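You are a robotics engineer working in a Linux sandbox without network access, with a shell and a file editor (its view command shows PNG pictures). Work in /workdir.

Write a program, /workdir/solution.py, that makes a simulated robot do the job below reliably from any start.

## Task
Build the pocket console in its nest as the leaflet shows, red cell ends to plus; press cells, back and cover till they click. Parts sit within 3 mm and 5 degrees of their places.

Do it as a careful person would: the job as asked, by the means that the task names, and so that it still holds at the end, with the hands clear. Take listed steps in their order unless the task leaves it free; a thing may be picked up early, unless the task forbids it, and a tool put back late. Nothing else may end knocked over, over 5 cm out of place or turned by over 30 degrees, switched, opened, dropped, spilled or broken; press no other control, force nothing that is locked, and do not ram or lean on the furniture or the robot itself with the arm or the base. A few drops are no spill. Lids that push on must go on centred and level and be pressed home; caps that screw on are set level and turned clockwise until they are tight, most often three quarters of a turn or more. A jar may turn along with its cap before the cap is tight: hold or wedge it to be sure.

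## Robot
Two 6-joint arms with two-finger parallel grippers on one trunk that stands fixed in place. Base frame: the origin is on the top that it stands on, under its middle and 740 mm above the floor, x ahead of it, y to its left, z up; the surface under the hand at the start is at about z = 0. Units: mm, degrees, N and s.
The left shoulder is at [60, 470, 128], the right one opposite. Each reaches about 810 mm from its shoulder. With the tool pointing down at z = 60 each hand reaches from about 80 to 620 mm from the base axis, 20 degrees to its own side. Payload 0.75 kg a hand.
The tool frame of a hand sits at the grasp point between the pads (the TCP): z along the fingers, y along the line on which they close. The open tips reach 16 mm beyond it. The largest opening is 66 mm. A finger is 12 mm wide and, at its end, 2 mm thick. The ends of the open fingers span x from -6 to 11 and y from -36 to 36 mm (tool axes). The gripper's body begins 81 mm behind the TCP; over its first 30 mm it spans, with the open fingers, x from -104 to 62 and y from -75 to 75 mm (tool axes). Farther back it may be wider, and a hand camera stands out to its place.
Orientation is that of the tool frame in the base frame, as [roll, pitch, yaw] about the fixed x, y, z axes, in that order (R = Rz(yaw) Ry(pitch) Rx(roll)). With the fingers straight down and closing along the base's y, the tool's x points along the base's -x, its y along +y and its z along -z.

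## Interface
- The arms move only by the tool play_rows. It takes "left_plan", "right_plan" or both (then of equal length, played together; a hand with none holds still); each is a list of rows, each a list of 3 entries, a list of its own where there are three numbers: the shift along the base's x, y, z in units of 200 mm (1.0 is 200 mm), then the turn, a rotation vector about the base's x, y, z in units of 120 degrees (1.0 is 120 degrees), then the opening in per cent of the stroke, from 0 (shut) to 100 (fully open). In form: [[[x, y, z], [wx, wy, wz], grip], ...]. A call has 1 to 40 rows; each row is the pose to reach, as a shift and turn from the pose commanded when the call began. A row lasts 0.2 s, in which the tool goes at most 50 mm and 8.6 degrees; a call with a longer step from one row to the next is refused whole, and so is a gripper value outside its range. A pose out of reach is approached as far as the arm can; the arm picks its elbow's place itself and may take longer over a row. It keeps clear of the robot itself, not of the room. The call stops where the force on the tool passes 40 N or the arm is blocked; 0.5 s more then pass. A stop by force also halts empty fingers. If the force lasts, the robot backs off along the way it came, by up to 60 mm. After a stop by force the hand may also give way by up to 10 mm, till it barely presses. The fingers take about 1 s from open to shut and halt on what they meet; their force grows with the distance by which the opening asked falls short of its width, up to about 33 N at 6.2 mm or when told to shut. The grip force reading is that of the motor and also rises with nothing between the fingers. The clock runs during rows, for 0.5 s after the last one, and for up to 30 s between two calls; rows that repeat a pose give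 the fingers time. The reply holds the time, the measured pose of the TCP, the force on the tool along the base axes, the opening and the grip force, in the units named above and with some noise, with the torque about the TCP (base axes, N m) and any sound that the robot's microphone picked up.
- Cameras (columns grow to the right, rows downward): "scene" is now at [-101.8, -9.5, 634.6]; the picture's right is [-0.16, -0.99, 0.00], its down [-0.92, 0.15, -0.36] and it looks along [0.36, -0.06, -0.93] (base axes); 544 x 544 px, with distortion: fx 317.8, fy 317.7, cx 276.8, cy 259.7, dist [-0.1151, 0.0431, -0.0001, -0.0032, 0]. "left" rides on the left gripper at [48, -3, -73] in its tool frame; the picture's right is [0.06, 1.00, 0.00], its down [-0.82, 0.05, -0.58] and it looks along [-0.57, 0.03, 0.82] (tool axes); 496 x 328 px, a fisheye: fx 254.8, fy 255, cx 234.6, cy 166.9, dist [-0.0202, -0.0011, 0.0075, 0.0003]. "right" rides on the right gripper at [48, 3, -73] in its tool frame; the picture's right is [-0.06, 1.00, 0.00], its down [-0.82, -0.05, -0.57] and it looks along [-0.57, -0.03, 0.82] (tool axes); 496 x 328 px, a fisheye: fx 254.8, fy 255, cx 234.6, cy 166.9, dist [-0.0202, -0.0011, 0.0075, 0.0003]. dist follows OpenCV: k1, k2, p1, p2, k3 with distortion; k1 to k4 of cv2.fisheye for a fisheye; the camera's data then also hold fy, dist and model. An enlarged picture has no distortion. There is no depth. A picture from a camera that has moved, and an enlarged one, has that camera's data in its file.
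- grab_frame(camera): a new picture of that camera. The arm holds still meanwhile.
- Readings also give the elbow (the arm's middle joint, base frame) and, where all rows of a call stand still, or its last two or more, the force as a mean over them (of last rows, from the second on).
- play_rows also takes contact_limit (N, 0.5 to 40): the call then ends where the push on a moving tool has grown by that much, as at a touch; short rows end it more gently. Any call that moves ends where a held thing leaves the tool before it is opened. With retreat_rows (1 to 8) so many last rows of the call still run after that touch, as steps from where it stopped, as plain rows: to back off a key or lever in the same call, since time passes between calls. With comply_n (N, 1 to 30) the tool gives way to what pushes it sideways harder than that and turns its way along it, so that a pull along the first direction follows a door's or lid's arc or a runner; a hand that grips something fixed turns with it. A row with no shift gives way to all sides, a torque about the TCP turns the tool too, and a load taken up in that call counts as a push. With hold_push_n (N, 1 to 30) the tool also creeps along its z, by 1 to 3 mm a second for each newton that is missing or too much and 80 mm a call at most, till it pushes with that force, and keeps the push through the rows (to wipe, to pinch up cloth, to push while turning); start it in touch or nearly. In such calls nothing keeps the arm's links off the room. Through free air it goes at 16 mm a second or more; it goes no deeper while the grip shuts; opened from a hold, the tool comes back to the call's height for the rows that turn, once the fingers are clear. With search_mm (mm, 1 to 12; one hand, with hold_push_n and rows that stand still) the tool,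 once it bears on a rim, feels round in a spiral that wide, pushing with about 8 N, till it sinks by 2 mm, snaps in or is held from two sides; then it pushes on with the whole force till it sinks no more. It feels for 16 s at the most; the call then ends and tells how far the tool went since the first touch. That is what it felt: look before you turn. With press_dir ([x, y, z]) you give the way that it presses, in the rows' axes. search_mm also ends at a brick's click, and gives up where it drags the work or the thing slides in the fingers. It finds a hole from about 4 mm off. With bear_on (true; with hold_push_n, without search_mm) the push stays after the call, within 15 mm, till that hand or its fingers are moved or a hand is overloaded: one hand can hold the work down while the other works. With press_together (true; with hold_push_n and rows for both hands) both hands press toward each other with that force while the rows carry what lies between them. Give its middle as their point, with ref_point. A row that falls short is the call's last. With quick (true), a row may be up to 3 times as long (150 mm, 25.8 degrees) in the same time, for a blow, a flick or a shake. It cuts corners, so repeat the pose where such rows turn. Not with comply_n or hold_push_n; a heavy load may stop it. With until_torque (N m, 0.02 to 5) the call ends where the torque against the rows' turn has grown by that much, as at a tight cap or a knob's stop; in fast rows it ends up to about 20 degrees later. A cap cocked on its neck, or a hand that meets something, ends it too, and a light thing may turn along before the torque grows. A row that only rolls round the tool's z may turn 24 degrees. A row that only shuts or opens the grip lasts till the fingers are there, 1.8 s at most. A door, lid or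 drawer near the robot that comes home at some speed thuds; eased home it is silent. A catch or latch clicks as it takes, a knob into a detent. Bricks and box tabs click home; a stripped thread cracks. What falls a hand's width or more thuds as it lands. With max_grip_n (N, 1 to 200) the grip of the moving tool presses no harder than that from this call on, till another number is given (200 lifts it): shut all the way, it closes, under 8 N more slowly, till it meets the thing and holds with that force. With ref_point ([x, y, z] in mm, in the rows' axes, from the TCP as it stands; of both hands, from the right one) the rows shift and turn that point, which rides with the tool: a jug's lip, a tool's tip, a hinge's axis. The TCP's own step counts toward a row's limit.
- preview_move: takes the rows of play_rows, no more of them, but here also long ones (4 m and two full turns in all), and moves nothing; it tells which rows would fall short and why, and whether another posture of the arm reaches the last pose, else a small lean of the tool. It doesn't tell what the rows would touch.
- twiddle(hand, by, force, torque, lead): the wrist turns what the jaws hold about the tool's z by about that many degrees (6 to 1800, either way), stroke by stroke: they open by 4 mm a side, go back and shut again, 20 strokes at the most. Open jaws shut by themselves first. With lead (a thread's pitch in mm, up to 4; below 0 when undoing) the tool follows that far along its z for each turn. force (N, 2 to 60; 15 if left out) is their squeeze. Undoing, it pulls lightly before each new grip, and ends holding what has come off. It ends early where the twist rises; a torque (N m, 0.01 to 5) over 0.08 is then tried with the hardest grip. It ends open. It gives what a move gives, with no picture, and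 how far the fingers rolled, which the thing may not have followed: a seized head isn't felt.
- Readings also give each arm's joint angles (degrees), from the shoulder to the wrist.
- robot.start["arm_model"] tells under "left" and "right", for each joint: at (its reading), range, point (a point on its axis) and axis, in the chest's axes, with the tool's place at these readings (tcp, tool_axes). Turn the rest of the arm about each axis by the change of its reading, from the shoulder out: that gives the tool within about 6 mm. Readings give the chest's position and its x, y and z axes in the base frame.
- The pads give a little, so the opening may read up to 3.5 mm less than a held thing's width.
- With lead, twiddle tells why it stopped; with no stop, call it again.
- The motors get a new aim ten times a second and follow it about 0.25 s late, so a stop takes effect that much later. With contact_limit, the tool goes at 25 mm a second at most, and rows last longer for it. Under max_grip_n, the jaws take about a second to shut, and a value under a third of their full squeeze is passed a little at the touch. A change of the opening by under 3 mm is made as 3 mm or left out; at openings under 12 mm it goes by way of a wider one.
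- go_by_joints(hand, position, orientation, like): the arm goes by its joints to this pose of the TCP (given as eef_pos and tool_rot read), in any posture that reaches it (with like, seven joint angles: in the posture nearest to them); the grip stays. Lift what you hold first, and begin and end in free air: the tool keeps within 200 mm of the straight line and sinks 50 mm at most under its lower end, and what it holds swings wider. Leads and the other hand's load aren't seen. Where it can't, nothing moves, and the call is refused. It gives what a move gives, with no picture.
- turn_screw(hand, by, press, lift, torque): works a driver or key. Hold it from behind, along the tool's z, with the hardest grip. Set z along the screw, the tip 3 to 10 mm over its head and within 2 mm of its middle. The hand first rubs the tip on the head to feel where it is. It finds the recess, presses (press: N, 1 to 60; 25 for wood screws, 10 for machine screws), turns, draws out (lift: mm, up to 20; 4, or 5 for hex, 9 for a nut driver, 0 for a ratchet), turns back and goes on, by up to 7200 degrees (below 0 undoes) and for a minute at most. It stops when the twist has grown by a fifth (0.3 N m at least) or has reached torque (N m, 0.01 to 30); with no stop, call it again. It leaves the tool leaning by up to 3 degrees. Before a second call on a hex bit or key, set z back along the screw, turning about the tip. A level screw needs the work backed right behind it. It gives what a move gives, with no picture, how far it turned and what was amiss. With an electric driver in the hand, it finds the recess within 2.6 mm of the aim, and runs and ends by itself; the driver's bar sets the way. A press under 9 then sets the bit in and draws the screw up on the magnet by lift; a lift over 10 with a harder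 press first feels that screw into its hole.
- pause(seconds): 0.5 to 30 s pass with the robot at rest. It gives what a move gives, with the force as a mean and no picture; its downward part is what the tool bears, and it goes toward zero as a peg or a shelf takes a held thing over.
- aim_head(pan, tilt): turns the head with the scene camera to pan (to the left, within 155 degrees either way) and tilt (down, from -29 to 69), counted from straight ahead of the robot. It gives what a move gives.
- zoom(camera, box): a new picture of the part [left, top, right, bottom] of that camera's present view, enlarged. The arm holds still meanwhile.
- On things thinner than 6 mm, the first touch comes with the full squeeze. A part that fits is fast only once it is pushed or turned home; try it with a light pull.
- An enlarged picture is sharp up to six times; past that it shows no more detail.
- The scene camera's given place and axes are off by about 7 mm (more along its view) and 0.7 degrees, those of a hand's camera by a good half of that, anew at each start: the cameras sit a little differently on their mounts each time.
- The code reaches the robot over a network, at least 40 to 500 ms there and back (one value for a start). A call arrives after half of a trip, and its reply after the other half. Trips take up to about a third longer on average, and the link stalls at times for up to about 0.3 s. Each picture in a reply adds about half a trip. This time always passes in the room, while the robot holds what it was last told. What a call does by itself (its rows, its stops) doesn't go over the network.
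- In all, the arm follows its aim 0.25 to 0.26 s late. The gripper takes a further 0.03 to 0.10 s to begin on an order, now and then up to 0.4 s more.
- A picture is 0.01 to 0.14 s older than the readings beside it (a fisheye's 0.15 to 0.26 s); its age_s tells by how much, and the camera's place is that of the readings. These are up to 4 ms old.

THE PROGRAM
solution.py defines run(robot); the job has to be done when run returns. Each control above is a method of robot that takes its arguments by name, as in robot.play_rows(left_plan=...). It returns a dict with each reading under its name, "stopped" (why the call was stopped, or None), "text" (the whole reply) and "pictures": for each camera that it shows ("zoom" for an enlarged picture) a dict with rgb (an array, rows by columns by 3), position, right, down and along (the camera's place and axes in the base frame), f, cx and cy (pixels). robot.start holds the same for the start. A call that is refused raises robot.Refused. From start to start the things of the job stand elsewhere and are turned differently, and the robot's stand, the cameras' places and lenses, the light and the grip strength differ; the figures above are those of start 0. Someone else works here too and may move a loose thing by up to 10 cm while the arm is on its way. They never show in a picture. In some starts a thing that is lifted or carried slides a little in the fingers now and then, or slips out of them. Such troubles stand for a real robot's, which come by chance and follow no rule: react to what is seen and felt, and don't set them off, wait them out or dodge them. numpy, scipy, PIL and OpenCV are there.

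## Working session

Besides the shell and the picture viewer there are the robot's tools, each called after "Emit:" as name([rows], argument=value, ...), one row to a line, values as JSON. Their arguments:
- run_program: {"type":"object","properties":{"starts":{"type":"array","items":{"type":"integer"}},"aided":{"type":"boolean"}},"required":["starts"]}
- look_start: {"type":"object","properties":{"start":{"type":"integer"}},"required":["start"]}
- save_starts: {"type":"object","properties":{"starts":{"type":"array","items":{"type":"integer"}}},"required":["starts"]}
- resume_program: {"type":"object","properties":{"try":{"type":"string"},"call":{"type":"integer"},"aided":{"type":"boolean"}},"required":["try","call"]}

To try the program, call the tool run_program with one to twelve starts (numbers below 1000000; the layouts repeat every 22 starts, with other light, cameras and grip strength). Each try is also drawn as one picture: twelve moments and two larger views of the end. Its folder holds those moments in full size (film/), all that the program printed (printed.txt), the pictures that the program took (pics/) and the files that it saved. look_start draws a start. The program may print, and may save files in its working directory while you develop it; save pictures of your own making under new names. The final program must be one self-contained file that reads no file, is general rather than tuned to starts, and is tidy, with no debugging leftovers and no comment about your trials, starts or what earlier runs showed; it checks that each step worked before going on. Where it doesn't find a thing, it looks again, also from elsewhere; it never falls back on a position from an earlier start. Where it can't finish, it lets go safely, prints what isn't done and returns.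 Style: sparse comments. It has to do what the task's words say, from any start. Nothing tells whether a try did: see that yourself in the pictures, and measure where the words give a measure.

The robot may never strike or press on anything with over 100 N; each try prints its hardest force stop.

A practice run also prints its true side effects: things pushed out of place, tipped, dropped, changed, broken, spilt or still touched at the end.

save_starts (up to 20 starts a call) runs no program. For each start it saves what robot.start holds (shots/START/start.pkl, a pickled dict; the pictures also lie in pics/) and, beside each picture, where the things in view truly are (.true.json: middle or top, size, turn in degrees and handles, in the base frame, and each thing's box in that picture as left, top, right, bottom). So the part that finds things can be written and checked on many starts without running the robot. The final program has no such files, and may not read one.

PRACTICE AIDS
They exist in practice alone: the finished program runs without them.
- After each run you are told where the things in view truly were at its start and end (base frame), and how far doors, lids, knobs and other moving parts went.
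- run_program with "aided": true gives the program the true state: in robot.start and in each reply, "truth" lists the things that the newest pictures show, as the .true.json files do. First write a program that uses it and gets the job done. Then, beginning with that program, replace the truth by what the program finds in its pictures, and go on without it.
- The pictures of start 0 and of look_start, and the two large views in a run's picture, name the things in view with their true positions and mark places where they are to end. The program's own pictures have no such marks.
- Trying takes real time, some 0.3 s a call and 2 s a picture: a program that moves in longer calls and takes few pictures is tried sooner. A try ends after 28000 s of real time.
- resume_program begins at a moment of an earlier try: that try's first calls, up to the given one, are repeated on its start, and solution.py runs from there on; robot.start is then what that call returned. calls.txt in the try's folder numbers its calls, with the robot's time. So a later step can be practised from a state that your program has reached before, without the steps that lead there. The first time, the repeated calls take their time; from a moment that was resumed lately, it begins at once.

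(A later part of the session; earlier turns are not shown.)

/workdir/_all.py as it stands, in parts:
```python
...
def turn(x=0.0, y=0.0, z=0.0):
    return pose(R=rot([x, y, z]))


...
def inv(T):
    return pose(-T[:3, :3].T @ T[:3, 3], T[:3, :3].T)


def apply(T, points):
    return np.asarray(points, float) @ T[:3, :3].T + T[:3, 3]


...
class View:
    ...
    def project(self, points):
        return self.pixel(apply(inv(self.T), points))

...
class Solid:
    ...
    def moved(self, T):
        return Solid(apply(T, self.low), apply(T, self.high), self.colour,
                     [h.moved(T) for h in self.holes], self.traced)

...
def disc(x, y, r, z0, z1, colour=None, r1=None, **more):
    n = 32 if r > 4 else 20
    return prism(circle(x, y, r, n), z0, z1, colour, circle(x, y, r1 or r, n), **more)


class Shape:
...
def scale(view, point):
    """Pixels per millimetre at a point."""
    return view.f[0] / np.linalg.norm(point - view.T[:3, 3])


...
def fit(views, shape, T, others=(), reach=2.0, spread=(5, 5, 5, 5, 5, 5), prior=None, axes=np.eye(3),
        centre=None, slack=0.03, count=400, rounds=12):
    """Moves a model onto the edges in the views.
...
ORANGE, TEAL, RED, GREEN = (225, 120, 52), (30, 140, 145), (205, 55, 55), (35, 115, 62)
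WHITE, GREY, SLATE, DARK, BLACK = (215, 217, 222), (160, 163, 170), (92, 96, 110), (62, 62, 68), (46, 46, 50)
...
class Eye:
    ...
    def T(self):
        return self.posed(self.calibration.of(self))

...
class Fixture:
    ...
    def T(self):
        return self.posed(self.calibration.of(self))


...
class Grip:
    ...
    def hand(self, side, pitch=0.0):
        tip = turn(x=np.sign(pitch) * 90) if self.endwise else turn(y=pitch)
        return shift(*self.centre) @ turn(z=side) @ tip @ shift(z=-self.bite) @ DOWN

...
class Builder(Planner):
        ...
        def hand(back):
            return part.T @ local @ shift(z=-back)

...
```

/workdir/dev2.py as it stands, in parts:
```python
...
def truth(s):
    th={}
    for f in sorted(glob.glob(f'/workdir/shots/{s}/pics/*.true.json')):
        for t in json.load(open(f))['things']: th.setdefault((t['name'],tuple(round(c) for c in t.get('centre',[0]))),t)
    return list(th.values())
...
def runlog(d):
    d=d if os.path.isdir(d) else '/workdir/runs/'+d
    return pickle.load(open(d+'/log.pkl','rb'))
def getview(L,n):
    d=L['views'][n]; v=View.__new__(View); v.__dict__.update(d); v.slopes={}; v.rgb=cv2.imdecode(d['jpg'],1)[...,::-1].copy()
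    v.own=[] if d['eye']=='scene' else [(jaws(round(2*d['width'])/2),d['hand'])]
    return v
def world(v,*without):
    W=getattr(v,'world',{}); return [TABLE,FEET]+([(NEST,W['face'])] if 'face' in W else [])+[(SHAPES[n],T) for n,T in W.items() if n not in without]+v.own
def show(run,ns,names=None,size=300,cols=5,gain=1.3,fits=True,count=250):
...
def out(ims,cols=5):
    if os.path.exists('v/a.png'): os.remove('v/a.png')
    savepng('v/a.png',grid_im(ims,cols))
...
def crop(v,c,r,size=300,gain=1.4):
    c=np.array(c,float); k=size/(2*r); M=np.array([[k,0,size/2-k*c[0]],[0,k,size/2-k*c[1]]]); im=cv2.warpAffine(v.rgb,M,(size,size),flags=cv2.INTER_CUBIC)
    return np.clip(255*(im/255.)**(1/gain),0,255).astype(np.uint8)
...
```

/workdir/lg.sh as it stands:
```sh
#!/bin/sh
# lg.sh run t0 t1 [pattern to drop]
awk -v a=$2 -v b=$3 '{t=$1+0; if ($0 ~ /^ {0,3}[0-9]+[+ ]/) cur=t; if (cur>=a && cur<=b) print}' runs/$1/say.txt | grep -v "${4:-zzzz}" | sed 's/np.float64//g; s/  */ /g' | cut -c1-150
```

View /workdir/v/a.png

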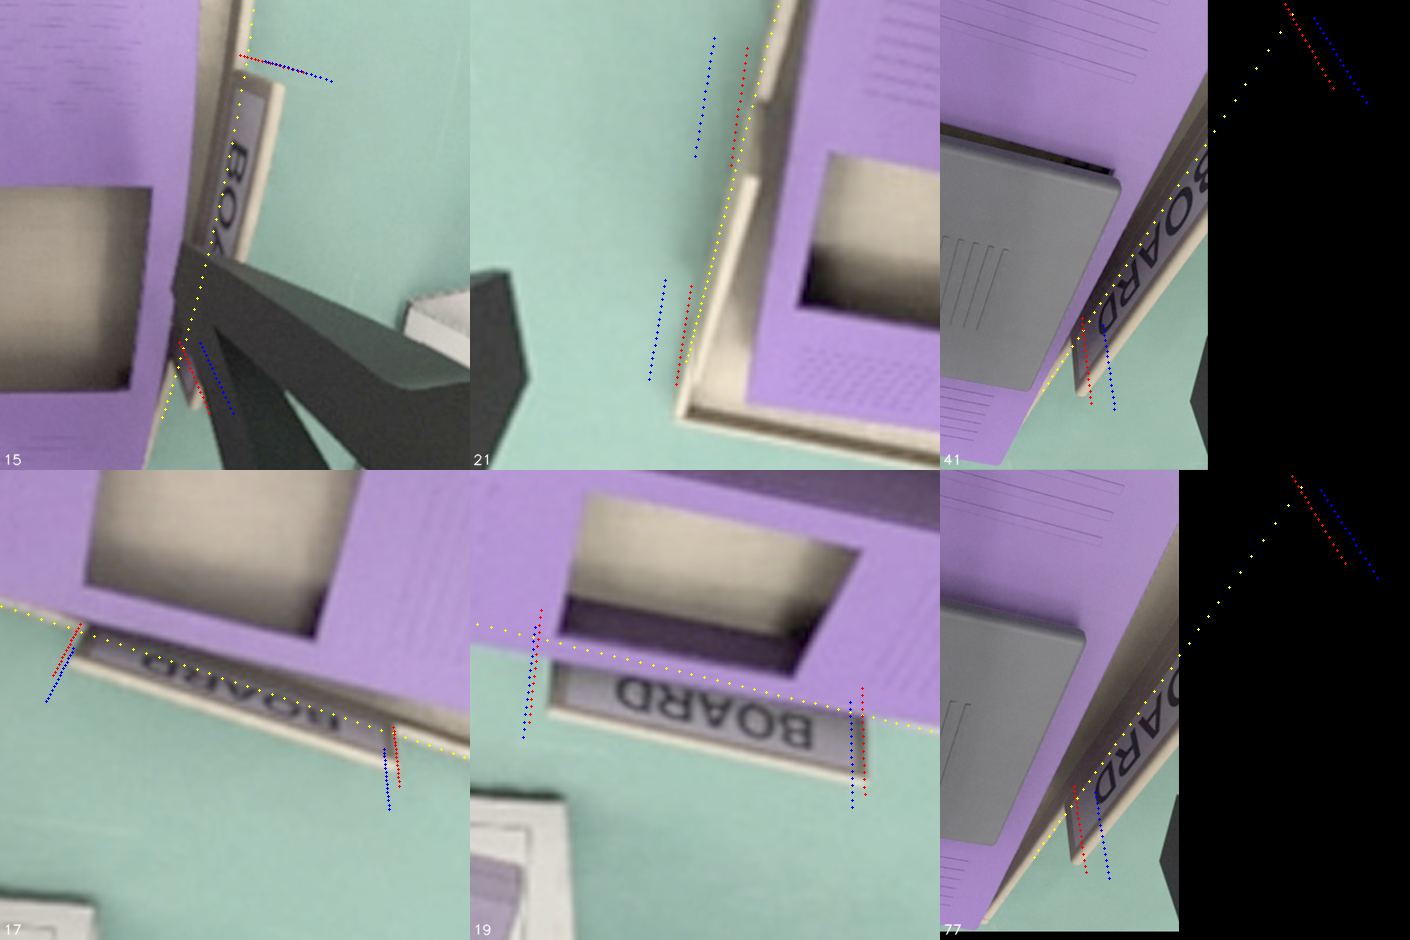

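```bash
cd /workdir && cat mock.py | cut -c1-260; ls *.py *.pkl
```

```text
"""python mock.py START [file]: runs solution.py on a crude local robot"""
import sys,os,pickle,json,glob,time,copy
import numpy as np
S=int(sys.argv[1]); path=os.path.abspath(sys.argv[2] if len(sys.argv)>2 else 'solution.py')
os.makedirs(f'/workdir/mockrun/{S}',exist_ok=True); os.chdir(f'/workdir/mockrun/{S}')
for f in glob.glob('*'): os.remove(f)
exec(compile(''.join(open(f).read() for f in sorted(glob.glob('/workdir/src/[a-g]_*.py'))),'mocksrc','exec'))
rng=np.random.default_rng(S)
class Robot:
    class Refused(Exception): pass
    def __init__(s):
        s.start=st=pickle.load(open(f'/workdir/shots/{S}/start.pkl','rb')); s.t=0.0; s.n=0
        th={}
        for f in sorted(glob.glob(f'/workdir/shots/{S}/pics/*.true.json')):
            for t in json.load(open(f))['things']:
                if abs(t['centre'][1])<450: th[t['name']]=t
        P=lambda n:shift(*th[n]['centre'][:2])@turn(z=th[n]['yaw']+90)
        class Fx: pass
        s.fx=[Fx(),Fx(),Fx()]
        for f,T in zip(s.fx,(P('console face') if 'console face' in th else shift(170,-30),P('screen module')@shift(-52,-46),P('console main board')@shift(-2,0))): f.T=T
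        s.parts=parts_list(*s.fx); s.static=[TABLE,FEET,(face_shape(),s.fx[0].T),(nest_shape(),s.fx[0].T),(key_tray_shape(),s.fx[1].T),(board_tray_shape(),s.fx[2].T)]
        s.pose={}
        for p in s.parts:
            if p.on: s.pose[p]=p.T
            if p.name=='back': s.pose[p]=P('console back')@shift(z=4)
            if not p.on:
                t=[v for k,v in th.items() if p.name.split()[0] in k][0]; best=None
                for az in range(0,360,15):
                    T=shift(*t['centre'])@turn(z=az)@turn(y=t['tilt'])@turn(z=t['yaw']-az)@shift(*-p.shape.middle)
                    c=min(sh.clearance(apply(inv(B)@T,p.points),3) for sh,B in s.static)+rng.random()*.2
                    if best is None or c>best[0]: best=c,T
                s.pose[p]=best[1]; s.fall(p,False)
        s.A={}
        for n in('left','right'):
            a=Fx(); a.ch=Chain(st['arm_model'][n],shift(z=128)); a.cmd=pose(st[n+'_eef_pos'],Rotation.from_euler('xyz',st[n+'_tool_rot'],degrees=True).as_matrix())
            a.qc=a.ch.ik(a.cmd,np.array(st[n+'_joint angles'])[a.ch.live]); a.q=a.qc.copy(); a.off=rng.normal(size=6)*[.5,.4,.3,2.5,2.5,2.5]; a.w=66.; a.held=None; a.jit=np.zeros(3); a.mid=np.zeros(6); a.bias=rng.normal(size=6)*[.03,.1,.07,.03,.05,.05]; a.band
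            a.cam=inv(a.cmd@TIP)@View(st['pictures'][n]).T; a.true=nudge(a.cam,rng.normal(size=6)*[2,2,2,.3,.3,.3]); s.A[n]=a
        s.head=View(st['pictures']['scene']).T; s.head_true=nudge(s.head,rng.normal(size=6)*[4,4,5,.4,.4,.4])
    def others(s,p): return s.static+[(o.shape,T) for o,T in s.pose.items() if o is not p]
    def fall(s,p,right=True):
        T=s.pose[p]
        if right:
            goal=(s.pose[p.base] if p.base in s.pose else p.base.T)@p.seat; d=gap(goal,p.like(T,goal))
            if np.linalg.norm(d[:2])<1.3 and abs(d[2])<3 and np.linalg.norm(d[3:])<25: s.pose[p]=p.like(goal,T); return
        if right and lean(T)<32: m=apply(T,p.shape.middle); T=shift(*m)@pose(R=between(T[:3,2],[0,0,1]))@shift(*-m)@T
        c=lambda T:min(sh.clearance(apply(inv(B)@T,p.points),3) for sh,B in s.others(p)); k=0
        while c(T)<-.3 and k<8: T=shift(z=.2)@T; k+=1
        for _ in range(60):
            if c(shift(z=-.15)@T)<-.1: break
            T=shift(z=-max(.15,c(T)))@T
        s.pose[p]=T
    def hand(s,a): return a.ch.fk(a.q+a.off)@TIP
    def reply(s,**k):
        r=dict(time=s.t,stopped=None,text='',**k)
        for n,a in s.A.items():
            T=a.ch.fk(a.q); r.update({n+'_eef_pos':list(T[:3,3].round(1)),n+'_tool_rot':list(Rotation.from_matrix(T[:3,:3]).as_euler('xyz',degrees=True).round(1)),n+'_joint angles':list(np.insert(a.q,2,0).round(1)),n+'_grip_width':a.w,n+'_ft_force':[0,0,0],n+'
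        return r
    def preview_move(s,**k): return {'text':'all reached'}
    def pause(s,seconds): s.t+=seconds; return s.reply()
    def go_by_joints(s,hand,position,orientation,like):
        a=s.A[hand]; a.cmd=pose(position,Rotation.from_euler('xyz',orientation,degrees=True).as_matrix()); s.t+=1; return s.reply()
    def aim_head(s,pan,tilt): return s.reply()
    def play_rows(s,**k):
        n=[x for x in k if x.endswith('_plan')][0]; rows=k[n]; a=s.A[n[:-5]]; C=last=a.cmd; assert 1<=len(rows)<=40; json.dumps(k)
        click=False; turned=any(np.any(w) and np.abs(w).max()>1e-7 for _,w,_ in rows); size=min(1,.3+np.linalg.norm(rows[-1][0])*200/3)
        a.jit=rng.uniform(-.35,.35,3) if turned else np.clip(a.jit+rng.normal(size=3)*.07*size,-.4,.4); a.mid+=rng.normal(size=6)*.03-.1*a.mid
        for i,(d,w,g) in enumerate(rows):
            T=nudge(C,np.r_[np.array(d)*200,np.array(w)*120]); e=gap(last,T); last=T; assert np.linalg.norm(e[:3])<=50 and np.linalg.norm(e[3:])<=8.6 and 0<=g<=100
            a.qc=a.ch.ik(nudge(T,np.r_[0,0,0,a.jit]),a.qc); assert np.all(a.qc>a.ch.range[:,0]) and np.all(a.qc<a.ch.range[:,1]),a.qc
            r=np.linalg.norm((T[:3,3]-a.ch.point[1])[:2]); x=a.qc-a.q-np.array([0,-.5-.0015*r,-.3,0,.02,0])-a.mid-a.bias; ins=np.clip(x,-a.band,a.band)
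            q0=a.q; dq=x-ins+(i==len(rows)-1)*(ins*np.array([.085,.03,.1,.2,.12,.2])+rng.normal(size=6)*.02); s.t+=.2
            def clear(q):
                H=a.ch.fk(q+a.off)@TIP; pts=apply(H,hand_points(round(a.w))[0])
                if a.held: pts=np.vstack([pts,apply(H@a.rel,a.held.points)])
                return (min(sh.clearance(apply(inv(B),pts),1) for sh,B in s.others(a.held)) if s.solid else 1),H
            c0,H0=clear(q0); c,H=clear(q0+dq); a.q=q0+dq; drop=H0[2,3]-H[2,3]
            if c<-.08 and drop>0 and (drop<4 or c0<.3) and c<c0-.01:
                click=click or drop>15
                up=np.linalg.solve(a.ch.forward(q0)[1],[0,0,1,0,0,0])
                for z in np.linspace(0,drop,8)[1:]:
                    a.q=q0+dq+up*z; c,H=clear(a.q)
                    if c>=min(-.08,c0): break
            if a.held: s.pose[a.held]=H@a.rel
            if c<-1.2: print(f'  mock: t={s.t:.0f} overlap {c:.1f} at',H[:3,3].round(),a.held and a.held.name,[k for k,(sh,B) in enumerate(s.others(a.held)) if sh.clearance(apply(inv(B)@H,hand_points(round(a.w))[0]),1)<-1])
        a.cmd=last; s.t+=.7; g=round(g*.66); H=s.hand(a)
        if a.held and g>a.w: p=a.held; a.held=None; s.fall(p)
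        if not a.held:
            for p,T in s.pose.items():
                L=apply(inv(H)@T,p.points); L=L[(abs(L[:,0])<5)&(L[:,2]<.1)&(L[:,2]>-25)&(abs(L[:,1])<a.w/2+1)]
                if len(L) and np.ptp(L[:,1])>g: a.held=p; a.rel=shift(y=-(L[:,1].max()+L[:,1].min())/2)@inv(H)@T; a.w=np.ptp(L[:,1])-.3; s.pose[p]=H@a.rel; break
            else: a.w=float(g)
        r=s.reply(); r['text']='click'*bool(click); return r
    def render(s,camera,box=None):
        d=dict(s.start['pictures'][camera]); v=View(d); bodies=s.others(None)
        if camera=='scene': v.T,true=s.head,s.head_true
        else: a=s.A[camera]; v.T=a.ch.fk(a.q)@TIP@a.cam; true=s.hand(a)@a.true; bodies=bodies+[(jaws(round(a.w*2)/2),s.hand(a))]
        T0=v.T; v.T=np.eye(4)
        if box is not None:
            r=v.rays(np.array([box[:2],box[2:],[box[0],box[3]],[box[2],box[1]]])); r=r[:,:2]/r[:,2:]; lo,hi=r.min(0),r.max(0); N=300; f=N/(hi-lo).max()
            d=dict(rgb=np.zeros((N,N,3)),f=f,cx=-lo[0]*f,cy=-lo[1]*f,right=d['right'],down=d['down'],along=d['along'],position=d['position']); v=View(d)
        v.T=true; px=np.stack(np.meshgrid(np.arange(v.size[0]),np.arange(v.size[1])),-1).reshape(-1,2)
        px=px+rng.uniform(-.5,.5,px.shape); rays=v.rays(px); dist,col,_=cast(bodies,true[:3,3],rays); p=true[:3,3]+rays*np.minimum(dist,1e4)[:,None]
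        col=np.where(np.isnan(col),np.where(np.abs(p[:,1:2])>360,60,150+14*np.sin(p[:,2:])*3),col)
        d['rgb']=np.clip(cv2.GaussianBlur(col.reshape(v.size[1],v.size[0],3),(0,0),.8)+rng.normal(size=(v.size[1],v.size[0],3))*2,0,255).astype(np.uint8)
        d.update(position=T0[:3,3],right=T0[:3,0],down=T0[:3,1],along=T0[:3,2]); return d
    def grab_frame(s,camera): return {'pictures':{camera:s.render(camera)}}
    def zoom(s,camera,box): json.dumps(box); return {'pictures':{'zoom':s.render(camera,box)}}
r=Robot()
if len(sys.argv)>3: MOCK=r; exec(open('/workdir/'+sys.argv[3]).read()); sys.exit()
t0=time.time(); G={'MOCK':r}; exec(compile(open(path).read(),path,'exec'),G)
try: G['run'](r)
finally:
    print('sim',round(r.t),'real',round(time.time()-t0))
    for p in r.parts:
        goal=(r.pose[p.base] if p.base in r.pose else p.base.T)@p.seat; d=gap(goal,p.like(r.pose[p],goal))
        if np.abs(d[:3]).max()<15: print(p.name,d.round(1),end='; ')
_all.py
an1.py
an2.py
an3.py
an4.py
an5.py
an6.py
an7.py
an8.py
an_map.py
ba.py
board.pkl
cross_views.pkl
dev.py
dev2.py
face.pkl
face3.pkl
fing.pkl
keys.pkl
kin.pkl
kin1.py
kin2.py
kin3.py
kp.pkl
loose.pkl
m.py
m_board.py
m_board2.py
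m_face.py
m_face2.py
m_face3.py
m_fing.py
m_fing2.py
m_fing3.py
m_keys.py
m_keys2.py
m_keys3.py
m_loose.py
m_loose2.py
mock.py
mont.py
selfcol.pkl
solution.py
t.py
t1.py
t10.py
t11.py
t12.py
t13.py
t14.py
t15.py
t16.py
t17.py
t18.py
t19.py
t2.py
t3.py
t4.py
t5.py
t6.py
t7.py
t8.py
t9.py
tc1.py
tc2.py
tc3.py
tune_cross.py
```

```bash
cd /workdir && ./lg.sh 019_start5 135 3000 "align\|obs\|creep\|choose" | cut -c1-130 | head -90; grep -n -i "click\|sound\|thud" runs/*/say.txt runs/0*/printed.txt | head -5
```

```text
 142+9 #38 guide <176.5 -33.9 32.2 l179> [9] -> 0.50 [-0.26 -0.7 -0.5 ] [-0.4 0.1 0.2]
 155+1 #38 recover right [1] -> None
 157+15 #44 study board [176.41 -33.94 38.57] [4] -> True
 157+15 #44 locate board [4] -> None
 171+7 #48 sits right board [2] -> False
 SITS board False [-0.26 0.02 1.85 0.72 0.71 -0.67] [0.75, 0.75]
 187+4 #50 guide <175.4 -33.1 32.5 l179> [4] -> -0.10 [-0.19 -0.06 0.1 ] [ 0. 0. -0.3]
 in hand #51 True [0.84, 0.85] [ 0.49 -0.15 0.05 0.41 0.05 -0.72] at [ 0.48 -0.16 -6.39] hold z -6.44 w 47.1
 192+5 #51 guide <173.7 -32.7 37.1 l179> [5] -> -0.13 [-1.44 0.07 -0.13] [0.6 0.3 0.6]
 179+20 #51 pick right board [16] -> None
 in hand #52 True [0.93, 0.93] [-0.01 0.01 0.1 0.39 0.09 0.03] at [ 0.47 -0.15 -6.29] hold z -6.44 w 47.1
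 in hand #55 True [0.9, 0.91] [-0. 0. 0.01 -0.28 -0.07 0.02] at [ 0.47 -0.15 -6.28] hold z -6.44 w 47.1
 in hand #56 True [0.9, 0.89] [ 0.03 0.02 -0.06 0.61 0.17 0.04] at [ 0.5 -0.13 -6.35] hold z -6.44 w 47.1
 211+9 #56 guide <174.8 -32.4 30.8 l179> [9] -> 3.52 [-0.26 -1.14 -3.52] [-1. 0.9 -0.2]
 220+5 #56 guide <174.8 -32.4 38.5 l179> [5] -> 0.06 [0.32 0.33 0.06] [ 0.6 0.5 -0.2]
 in hand #57 True [0.9, 0.91] [-0.1 0.14 -1.38 1.59 1.6 0.51] at [ 0.4 0.01 -7.73] hold z -7.62 w 47.1
 228+6 #57 guide <174.7 -32.3 29.4 l177> [6] -> 4.84 [-0.26 -0.1 -4.84] [-0.5 0.2 0.4]
 234+3 #57 guide <174.7 -32.3 37.1 l177> [3] -> -0.15 [-0.05 0.03 -0.15] [-0. 0.1 0.3]
 in hand #58 True [0.92, 0.91] [-0. 0.02 -0.21 0.21 0.2 0.03] at [ 0.4 0.03 -7.94] hold z -7.86 w 46.9
 242+7 #58 guide <174.7 -32.7 29.2 l176> [7] -> 4.76 [-0.25 -0.74 -4.76] [-0.6 0.5 0.4]
 248+2 #58 guide <174.7 -32.2 36.9 l176> [2] -> -0.26 [-0.16 -0.14 -0.26] [-0.2 0.3 0.3]
 in hand #59 True [0.9, 0.91] [ 0.04 -0. -0.23 -0.02 0.37 0.01] at [ 0.44 0.03 -8.17] hold z -8.17 w 46.9
 259+12 #59 guide <175.0 -31.7 29.0 l176> [12] -> 1.62 [ 0.38 -1.3 -1.62] [-0.9 -0.2 -0.3]
 271+11 #59 let_go right face [10] -> None
 198+84 #59 seat right <0.0 0.0 32.0 l0> [80] -> None
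 282+5 #63 sits right board [2] -> False
 SITS board False [-2.78 2.73 4.68 -1.34 -2.54 -0.06] [0.89, 0.49]
 157+130#63 attempt board [104] -> False
 WALL 293 cpu 17
 301+5 #65 guide <106.9 149.6 13.2 l180> [5] -> -0.24 [-0.18 1.24 0.24] [ 0. 0.1 -0.1]
 in hand #66 True [0.8, 0.76] [ 1.97 0.01 0.03 0. -0.44 0. ] at [ 3.3 0.01 -2.11] hold z -2.14 w 9.4
 307+2 #66 guide <107.6 145.6 18.1 l180> [2] -> -0.18 [ 0.26 3.18 -0.18] [-0.1 -0. -0. ]
 292+19 #66 pick left far cell [13] -> None
 in hand #67 True [0.87, 0.86] [ 0.82 0.03 -1.48 -0. 2.76 -0.35] at [ 4.13 0.04 -3.59] hold z -3.59 w 9.4
 in hand #70 True [0.79, 0.91] [ 0.03 -0.03 -0.06 0.01 0. 0.42] at [ 4.16 0.01 -3.65] hold z -3.59 w 9.4
 in hand #73 True [0.81, 0.79] [ 1. -0.02 -1.57 -0.01 0.44 -0.25] at [ 5.16 -0.01 -5.22] hold z -5.14 w 9.4
 332+15 #73 guide <185.4 -36.5 39.8 l175> [15] -> 3.70 [-0.36 1.22 -3.7 ] [ 0.2 0.2 -0.4]
 347+6 #73 guide <185.4 -36.5 50.8 l175> [6] -> -0.61 [-0.11 0.4 -0.61] [-0.9 -0. -0.4]
 311+42 #75 seat left <13.0 0.0 7.3 l0> [39] -> !! the board is not made out
 286+66 #75 attempt far cell [53] -> !! the board is not made out
 355+0 #75 resting left far cell [0] -> <174.5 238.0 10.6 l3>
 362+5 #76 guide <177.2 233.3 5.3 l180> [5] -> 13.42 [ -1.34 1.84 -13.42] [0.9 0.6 0. ]
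 367+6 #76 let_go left board tray [5] -> None
 355+17 #76 set_down left [12] -> None
 352+20 #76 recover left [14] -> None
 372+16 #82 study far cell [175.94 235.89 23.97] [4] -> False
 388+8 #85 look_round [1] -> None
 396+14 #92 study far cell [178.11 241.05 10.66] [3] -> False
 410+20 #98 study far cell [152.91 221.85 10.66] [3] -> False
 430+8 #101 look_round [1] -> None
 439+15 #108 study far cell [140.84 -84.72 20.1 ] [3] -> True
 372+81 #108 locate far cell [15] -> None
 453+0 #108 pick right far cell [0] -> !! there is no way to take hold of the far cell
 372+81 #108 attempt far cell [15] -> !! there is no way to take hold of the far cell
 453+4 #108 recover right [1] -> None
 458+0 #108 pick right far cell [0] -> !! there is no way to take hold of the far cell
 458+0 #108 attempt far cell [0] -> !! there is no way to take hold of the far cell
 458+2 #108 recover right [1] -> None
 WALL 474 cpu 33
 286+172#108fit_in far cell [84] -> !! there is no way to take hold of the far cell
GAVE UP far cell there is no way to take hold of the far cell
 475+4 #110 guide <74.8 148.7 13.3 l170> [4] -> -0.90 [ 0.1 -0.06 0.9 ] [ 0.5 -0.2 -0.2]
 in hand #111 True [0.37, 0.75, 0.75] [ 2.67 0.08 -0.02 -0.02 0.11 -0.09] at [ 1.96 0.07 -2.96] hold z -2.93 w 9.4
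 480+2 #111 guide <75.7 146.4 17.6 l170> [2] -> -0.07 [-1.15 1.92 -0.07] [-0.3 -0. 0.2]
 464+20 #111 pick left near cell [14] -> None
 in hand #112 True [0.83, 0.83] [ 0.9 -0.06 -1.63 -0.05 1.61 -0.24] at [ 2.86 0.01 -4.59] hold z -4.6 w 9.4
 484+5 #114 seat left <-13.0 0.0 7.3 l0> [1] -> !! the board is not made out
 459+30 #114 attempt near cell [16] -> !! the board is not made out
 492+0 #114 resting left near cell [0] -> <174.7 237.6 10.5 l2>
 EXTRA {'heard': 'snap'} None
 TEXT heard: snap
 EXTRA {} stopped in row 3 (left hand): the force on the tool passed its limit at 52 N (the readings are from after the stop); the
 492+6 #115 set_down left [2] -> !! the left arm was stopped: stopped in row 3 (left hand): the force on the tool passed its limit
 489+9 #115 recover left [4] -> !! the left arm was stopped: stopped in row 3 (left hand): the force on the tool passed its limit 
 WALL 506 cpu 35
 459+39 #115fit_in near cell [20] -> !! the left arm was stopped: stopped in row 3 (left hand): the force on the tool passed its l
GAVE UP near cell the left arm was stopped: stopped in row 3 (left hand): the force on the tool passed its limit at 52 N (the read
```

```bash
cd /workdir && cat > t.py <<'E'
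from dev2 import *
L=runlog('019_start5')
out(show(L,[65,66,67,70,73,75],size=470,gain=1.6),3)
print([t for t in truth(5) if 'cell' in t['name']])
E
python t.py
```

```text
[{'name': 'small cell', 'centre': [99.0, 152.0, 14.0], 'size': [44.0, 10.0, 10.0], 'yaw': -90.0, 'tilt': 0, 'foot_top_z': [9.0, 19.0], 'box': [317, -76, 356, -59]}, {'name': 'small cell', 'centre': [67.0, 152.0, 14.0], 'size': [44.0, 10.0, 10.0], 'yaw': -90.0, 'tilt': 0, 'foot_top_z': [9.0, 19.0], 'box': [316, -96, 357, -79]}]
```

View /workdir/v/a.png

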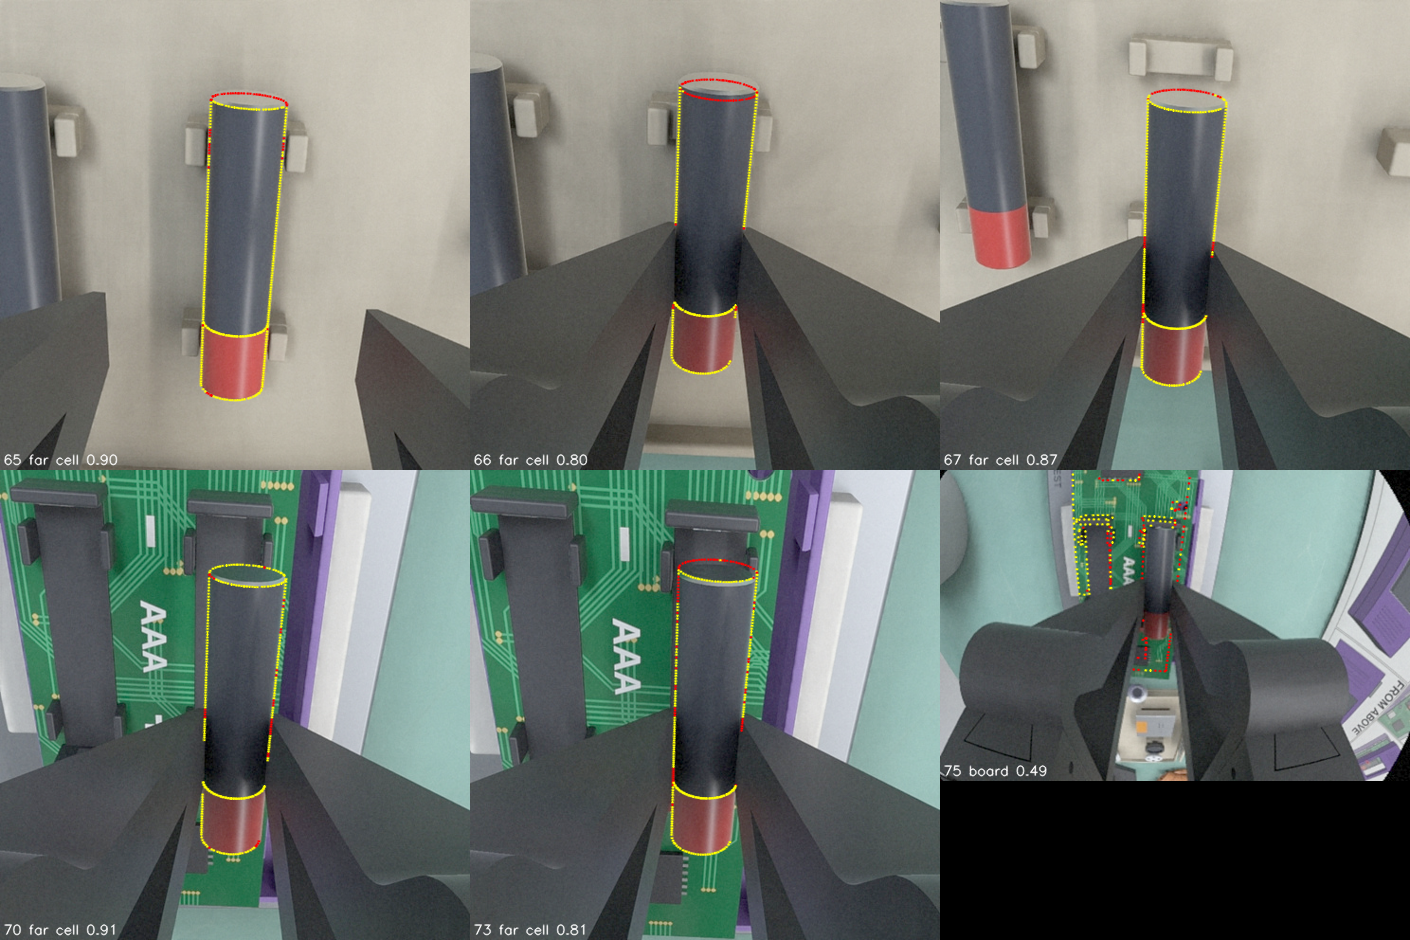

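```bash
cd /workdir && cat > t.py <<'E'
from dev2 import *
def cs(p):
    r,a,b,c=p
    return Shape([s.moved(turn(x=-90)) for s in (disc(0,0,r,a,b,RED),disc(0,0,r,b,c,(66,68,80)),disc(0,0,r-.1,c,c+.05,WHITE),disc(0,0,1.8,a-1,a,traced=False))])
L=runlog('019_start5'); V=[]
for n in (65,66,67,70,73,110,111,112):
    v=getview(L,n); F=[l for l in L['log'] if l['kind']=='fit' and n in l['views'] and 'cell' in l['name']]; V.append((v,F[0]['T'],world(v,F[0]['name'])))
p=np.array([5,-21.2,-10.1,21.6])
def total(p,pr=False):
    S=cs(p); F=[fit([v],S,T,W,1.5,(3,3,3,5,5,5),count=300) for v,T,W in V]
    if pr:
        for f,(v,_,_) in zip(F,V): print(v.n,'%.2f'%f.score,'z %.2f'%(f.T[2,3]-v.world['board tray'][2,3]),'in hand',(inv(v.hand)@f.T)[:3,3],'lean %.1f'%np.degrees(np.arcsin(f.T[2,1])))
    return np.mean([f.evidence for f in F])
best=total(p,True); print(best)
for it in range(2):
    for k,d0 in ((0,.05),(2,.15),(3,.2)):
        for d in (d0,-d0):
            ok=False
            while True:
                q=p.copy(); q[k]+=d; e=total(q)
                if e>best+0.05: best,p,ok=e,q,True
                else: break
            if ok: break
    print(best,p)
total(p,True)
E
OMP_NUM_THREADS=1 python t.py
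```

```text
65 0.85 z 14.06 in hand [ 1.77  0.31 22.39] lean -0.7
66 0.75 z 14.55 in hand [ 3.55  0.01 -2.  ] lean -0.6
67 0.78 z 40.18 in hand [ 4.45  0.02 -3.68] lean 1.9
70 0.76 z 66.64 in hand [ 4.53 -0.   -3.84] lean -1.0
73 0.72 z 56.16 in hand [ 4.44  0.05 -3.69] lean -1.2
110 0.75 z 18.64 in hand [ 2.65 -0.37 17.62] lean 4.4
111 0.29 z 14.25 in hand [-1.54  0.03 -2.08] lean 0.3
112 0.76 z 39.73 in hand [ 3.19  0.01 -4.72] lean 1.9
32.39592759963616
34.12654884600519 [  5.  -21.2 -10.1  21.8]
34.12654884600519 [  5.  -21.2 -10.1  21.8]
65 0.86 z 13.61 in hand [ 1.53  0.33 22.85] lean -0.5
66 0.79 z 14.38 in hand [ 3.42  0.01 -1.83] lean 0.0
67 0.77 z 39.88 in hand [ 4.23  0.03 -3.38] lean 2.1
70 0.79 z 66.29 in hand [ 4.28 -0.   -3.48] lean -0.8
73 0.73 z 55.84 in hand [ 4.19  0.04 -3.35] lean -1.1
110 0.73 z 17.57 in hand [ 2.09 -0.21 18.8 ] lean 3.7
111 0.26 z 14.38 in hand [-1.38  0.04 -2.25] lean 0.1
112 0.78 z 39.45 in hand [ 2.94  0.   -4.39] lean 1.9
```

```bash
cd /workdir && cat >> t.py <<'E'
print()
S=cs(p); ims=[]
for a,b in ((1,2),(6,7)):
    v,T,W=V[a]; w,T2,W2=V[b]; G=fit([w],S,T2,W2,1.5,(3,3,3,5,5,5),count=300); F=fit([v],S,v.hand@inv(w.hand)@G.T,W,.5,(3,3,3,5,5,5),count=300); print(v.n,F.score,(inv(v.hand)@F.T)[:3,3],F.T[2,3]-v.world['board tray'][2,3])
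    for u in (v,w):
        for y in (21.8,-21.2):
            P=apply(u.hand@inv(w.hand)@G.T,[0,y,0]); ims.append(crop(u,u.project(P),9*scale(u,P),300,1.6)); cv2.drawMarker(ims[-1],(150,150),(255,255,0))
out(ims,4)
E
OMP_NUM_THREADS=1 python t.py | tail -3
```

```text
66 0.7775290771513058 [ 3.54  0.02 -2.06] 14.606188248079057
111 0.7015308427133544 [ 3.27 -0.01 -5.01] 16.25505100632225
```

View /workdir/v/a.png

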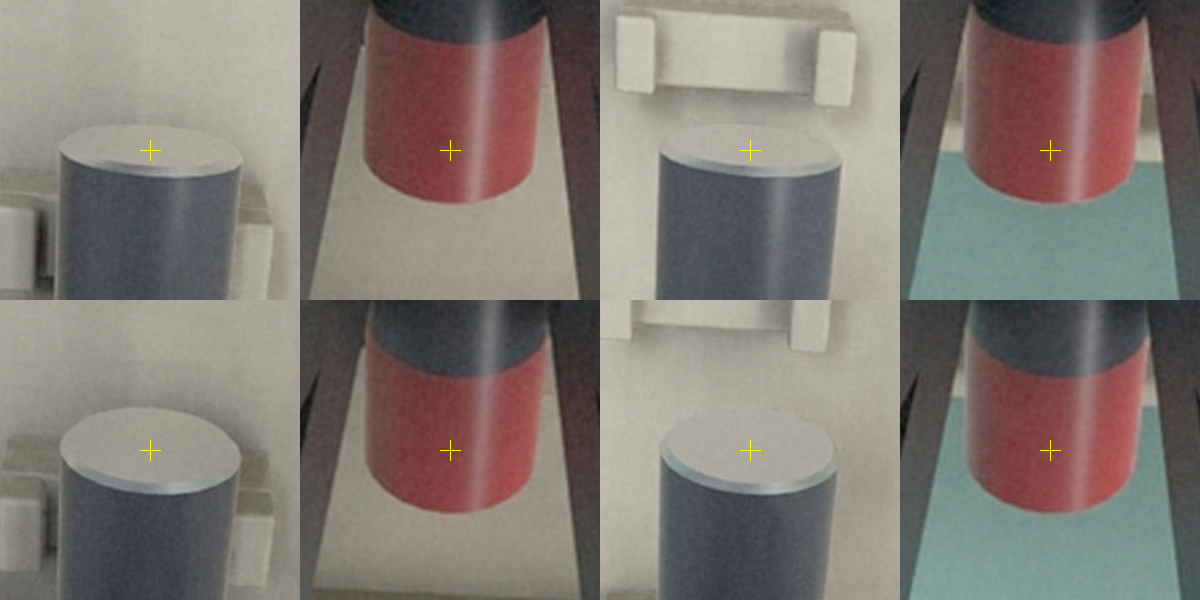

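```bash
cd /workdir && ls && wc -l src/*.py && cat src/a_geom.py src/b_kin.py src/c_cam.py
```

```text
_all.py
an1.py
an2.py
an3.py
an4.py
an5.py
an6.py
an7.py
an8.py
an_map.py
ba.py
board.pkl
build.sh
cross_views.pkl
dev.py
dev2.py
exp
face.pkl
face3.pkl
fing.pkl
keys.pkl
kin.pkl
kin1.py
kin2.py
kin3.py
kp.pkl
lg.sh
loose.pkl
m.py
m_board.py
m_board2.py
m_face.py
m_face2.py
m_face3.py
m_fing.py
m_fing2.py
m_fing3.py
m_keys.py
m_keys2.py
m_keys3.py
m_loose.py
m_loose2.py
mock.py
mock0.txt
mock5.txt
mock8.txt
mockrun
mont.py
o1.txt
o2.txt
pics
runs
selfcol.pkl
shots
snap
solution.py
src
start0
t.py
t1.py
t10.py
t11.py
t12.py
t13.py
t14.py
t15.py
t16.py
t17.py
t18.py
t19.py
t2.py
t3.py
t4.py
t5.py
t6.py
t7.py
t8.py
t9.py
tc1.py
tc2.py
tc3.py
tune_cross.py
v
   84 src/a_geom.py
   40 src/b_kin.py
   55 src/c_cam.py
  301 src/d_shape.py
   74 src/d_tint.py
  172 src/e_models.py
   46 src/e_pose.py
  393 src/f_arm.py
  270 src/g_bench.py
  106 src/h_parts.py
   95 src/i_plan.py
  223 src/j_job.py
 1859 total
import copy
from functools import lru_cache

import cv2
import numpy as np
from scipy import ndimage
from scipy.linalg import block_diag
from scipy.spatial.distance import cdist
from scipy.spatial.transform import Rotation


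# ---------------------------------------------------------------- geometry

def rot(vector_deg):
    return cv2.Rodrigues(np.radians(np.asarray(vector_deg, float)))[0]


def rotvec(R):
    return np.degrees(Rotation.from_matrix(R[:3, :3]).as_rotvec())


def pose(p=(0, 0, 0), R=None):
    T = np.eye(4)
    T[:3, 3] = p
    if R is not None:
        T[:3, :3] = R
    return T


def turn(x=0.0, y=0.0, z=0.0):
    return pose(R=rot([x, y, z]))


def shift(x=0.0, y=0.0, z=0.0):
    return pose([x, y, z])


def inv(T):
    return pose(-T[:3, :3].T @ T[:3, 3], T[:3, :3].T)


def apply(T, points):
    return np.asarray(points, float) @ T[:3, :3].T + T[:3, 3]


def unit(v):
    v = np.asarray(v, float)
    return v / np.maximum(np.linalg.norm(v, axis=-1, keepdims=True), 1e-12)


def wrap(angle, period=360.0):
    return (angle + period / 2) % period - period / 2


def heading(T):
    return np.degrees(np.arctan2(T[1, 0] - T[0, 1], T[0, 0] + T[1, 1]))


def lean(T):
    return np.degrees(np.arccos(np.clip(T[2, 2], -1, 1)))


def slant(hand):
    return 180 - lean(hand)


def between(a, b):
    axis = np.cross(a, b)
    return rot(unit(axis) * np.degrees(np.arctan2(np.linalg.norm(axis), np.dot(a, b))))


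def blend(A, B, s):
    return pose(A[:3, 3] + s * (B[:3, 3] - A[:3, 3]), rot(s * rotvec(B[:3, :3] @ A[:3, :3].T)) @ A[:3, :3])


def gap(A, B):
    return np.concatenate([B[:3, 3] - A[:3, 3], rotvec(B[:3, :3] @ A[:3, :3].T)])


def nudge(T, d):
    return pose(T[:3, 3] + d[:3], rot(d[3:]) @ T[:3, :3])


DOWN = turn(y=180)


class Chain:
    """The six moving joints of one arm, in the base frame."""

    def __init__(self, model, chest):
        live = [i for i, (low, high) in enumerate(model["range"]) if high > low]
        self.live = live
        self.at = np.array(model["at"])[live]
        self.range = np.array(model["range"])[live]
        self.point = apply(chest, np.array(model["point"])[live])
        self.axis = unit(np.array(model["axis"])[live] @ chest[:3, :3].T)
        axes = Rotation.from_matrix(np.array(model["tool_axes"]).T).as_matrix()
        self.tool = chest @ pose(model["tcp"], axes)

    def forward(self, q):
        T, points, axes = np.eye(4), [], []
        for point, axis, angle in zip(self.point, self.axis, q - self.at):
            points.append(apply(T, point))
            axes.append(T[:3, :3] @ axis)
            R = rot(axis * angle)
            T = T @ pose(point - R @ point, R)
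        T = T @ self.tool
        axes = np.array(axes)
        jacobian = np.vstack([np.radians(np.cross(axes, T[:3, 3] - points)).T, axes.T])
        return T, jacobian

    def fk(self, q):
        return self.forward(q)[0]

    def ik(self, T, q):
        q = np.array(q, float)
        for _ in range(60):
            now, jacobian = self.forward(q)
            step = np.linalg.lstsq(jacobian, gap(now, T), rcond=1e-5)[0]
            size = np.abs(step).max()
            q += step * min(1.0, 15.0 / max(size, 1e-9))
            if size < 1e-4:
                break
        return q


# ---------------------------------------------------------------- pictures

class View:
    """A picture with its lens; T is the camera's pose in the frame that is worked in."""

    def __init__(self, data):
        self.rgb = np.asarray(data["rgb"])
        self.f = np.array([data["f"], data.get("fy", data["f"])], float)
        self.c = np.array([data["cx"], data["cy"]], float)
        self.k = np.asarray(data["dist"], float) if "dist" in data else None
        self.fisheye = data.get("model") == "fisheye"
        u, _, v = np.linalg.svd(np.array([data["right"], data["down"], data["along"]], float).T)
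        self.T = pose(data["position"], u @ v)
        self.size, self.slopes = np.array(self.rgb.shape[1::-1]), {}

    def pixel(self, local):
        xy = local[..., :2] / np.maximum(local[..., 2:], 1e-3)
        if self.k is not None:
            k, r2 = self.k, np.sum(xy ** 2, -1, keepdims=True) + 1e-12
            if self.fisheye:
                a = np.arctan(np.sqrt(r2))
                xy = xy / np.sqrt(r2) * a * (1 + k[0] * a ** 2 + k[1] * a ** 4 + k[2] * a ** 6 + k[3] * a ** 8)
            else:
                cross = 2 * xy[..., :1] * xy[..., 1:]
                xy = xy * (1 + k[0] * r2 + k[1] * r2 ** 2) + cross * k[[2, 3]] + (r2 + 2 * xy ** 2) * k[[3, 2]]
        return xy * self.f + self.c

    def project(self, points):
        return self.pixel(apply(inv(self.T), points))

    def rays(self, pixels):
        xy = (np.asarray(pixels, float) - self.c) / self.f
        if self.k is not None:
            flat = xy.reshape(-1, 1, 2)
            undo = cv2.fisheye.undistortPoints if self.fisheye else cv2.undistortPoints
            xy = undo(flat, np.eye(3), self.k).reshape(xy.shape)
        return unit(np.concatenate([xy, np.ones_like(xy[..., :1])], -1)) @ self.T[:3, :3].T

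    def on_level(self, pixels, z):
        d = self.rays(pixels)
        return self.T[:3, 3] + d * (z - self.T[2, 3]) / np.minimum(d[..., 2:], -1e-3)

    def inside(self, pixels, margin=0):
        return np.all((pixels >= margin) & (pixels <= self.size - 1 - margin), -1)

    def gradients(self, blur):
        """Colour gradients at a blur, evened out over enlargement and shade."""
        blur = max(blur, np.clip(self.f[0] / 900, 0.9, 2.0))
        if blur not in self.slopes:
            smooth = cv2.GaussianBlur(self.rgb.astype(np.float32), (0, 0), blur)
            gain = blur / 0.9 * np.clip(100 / (smooth.mean(2, keepdims=True) + 1), 1, 3) ** 0.5
            self.slopes[blur] = [cv2.Sobel(smooth, -1, 1 - k, k) / 8 * gain.astype(np.float32) for k in (0, 1)]
        return self.slopes[blur]
```

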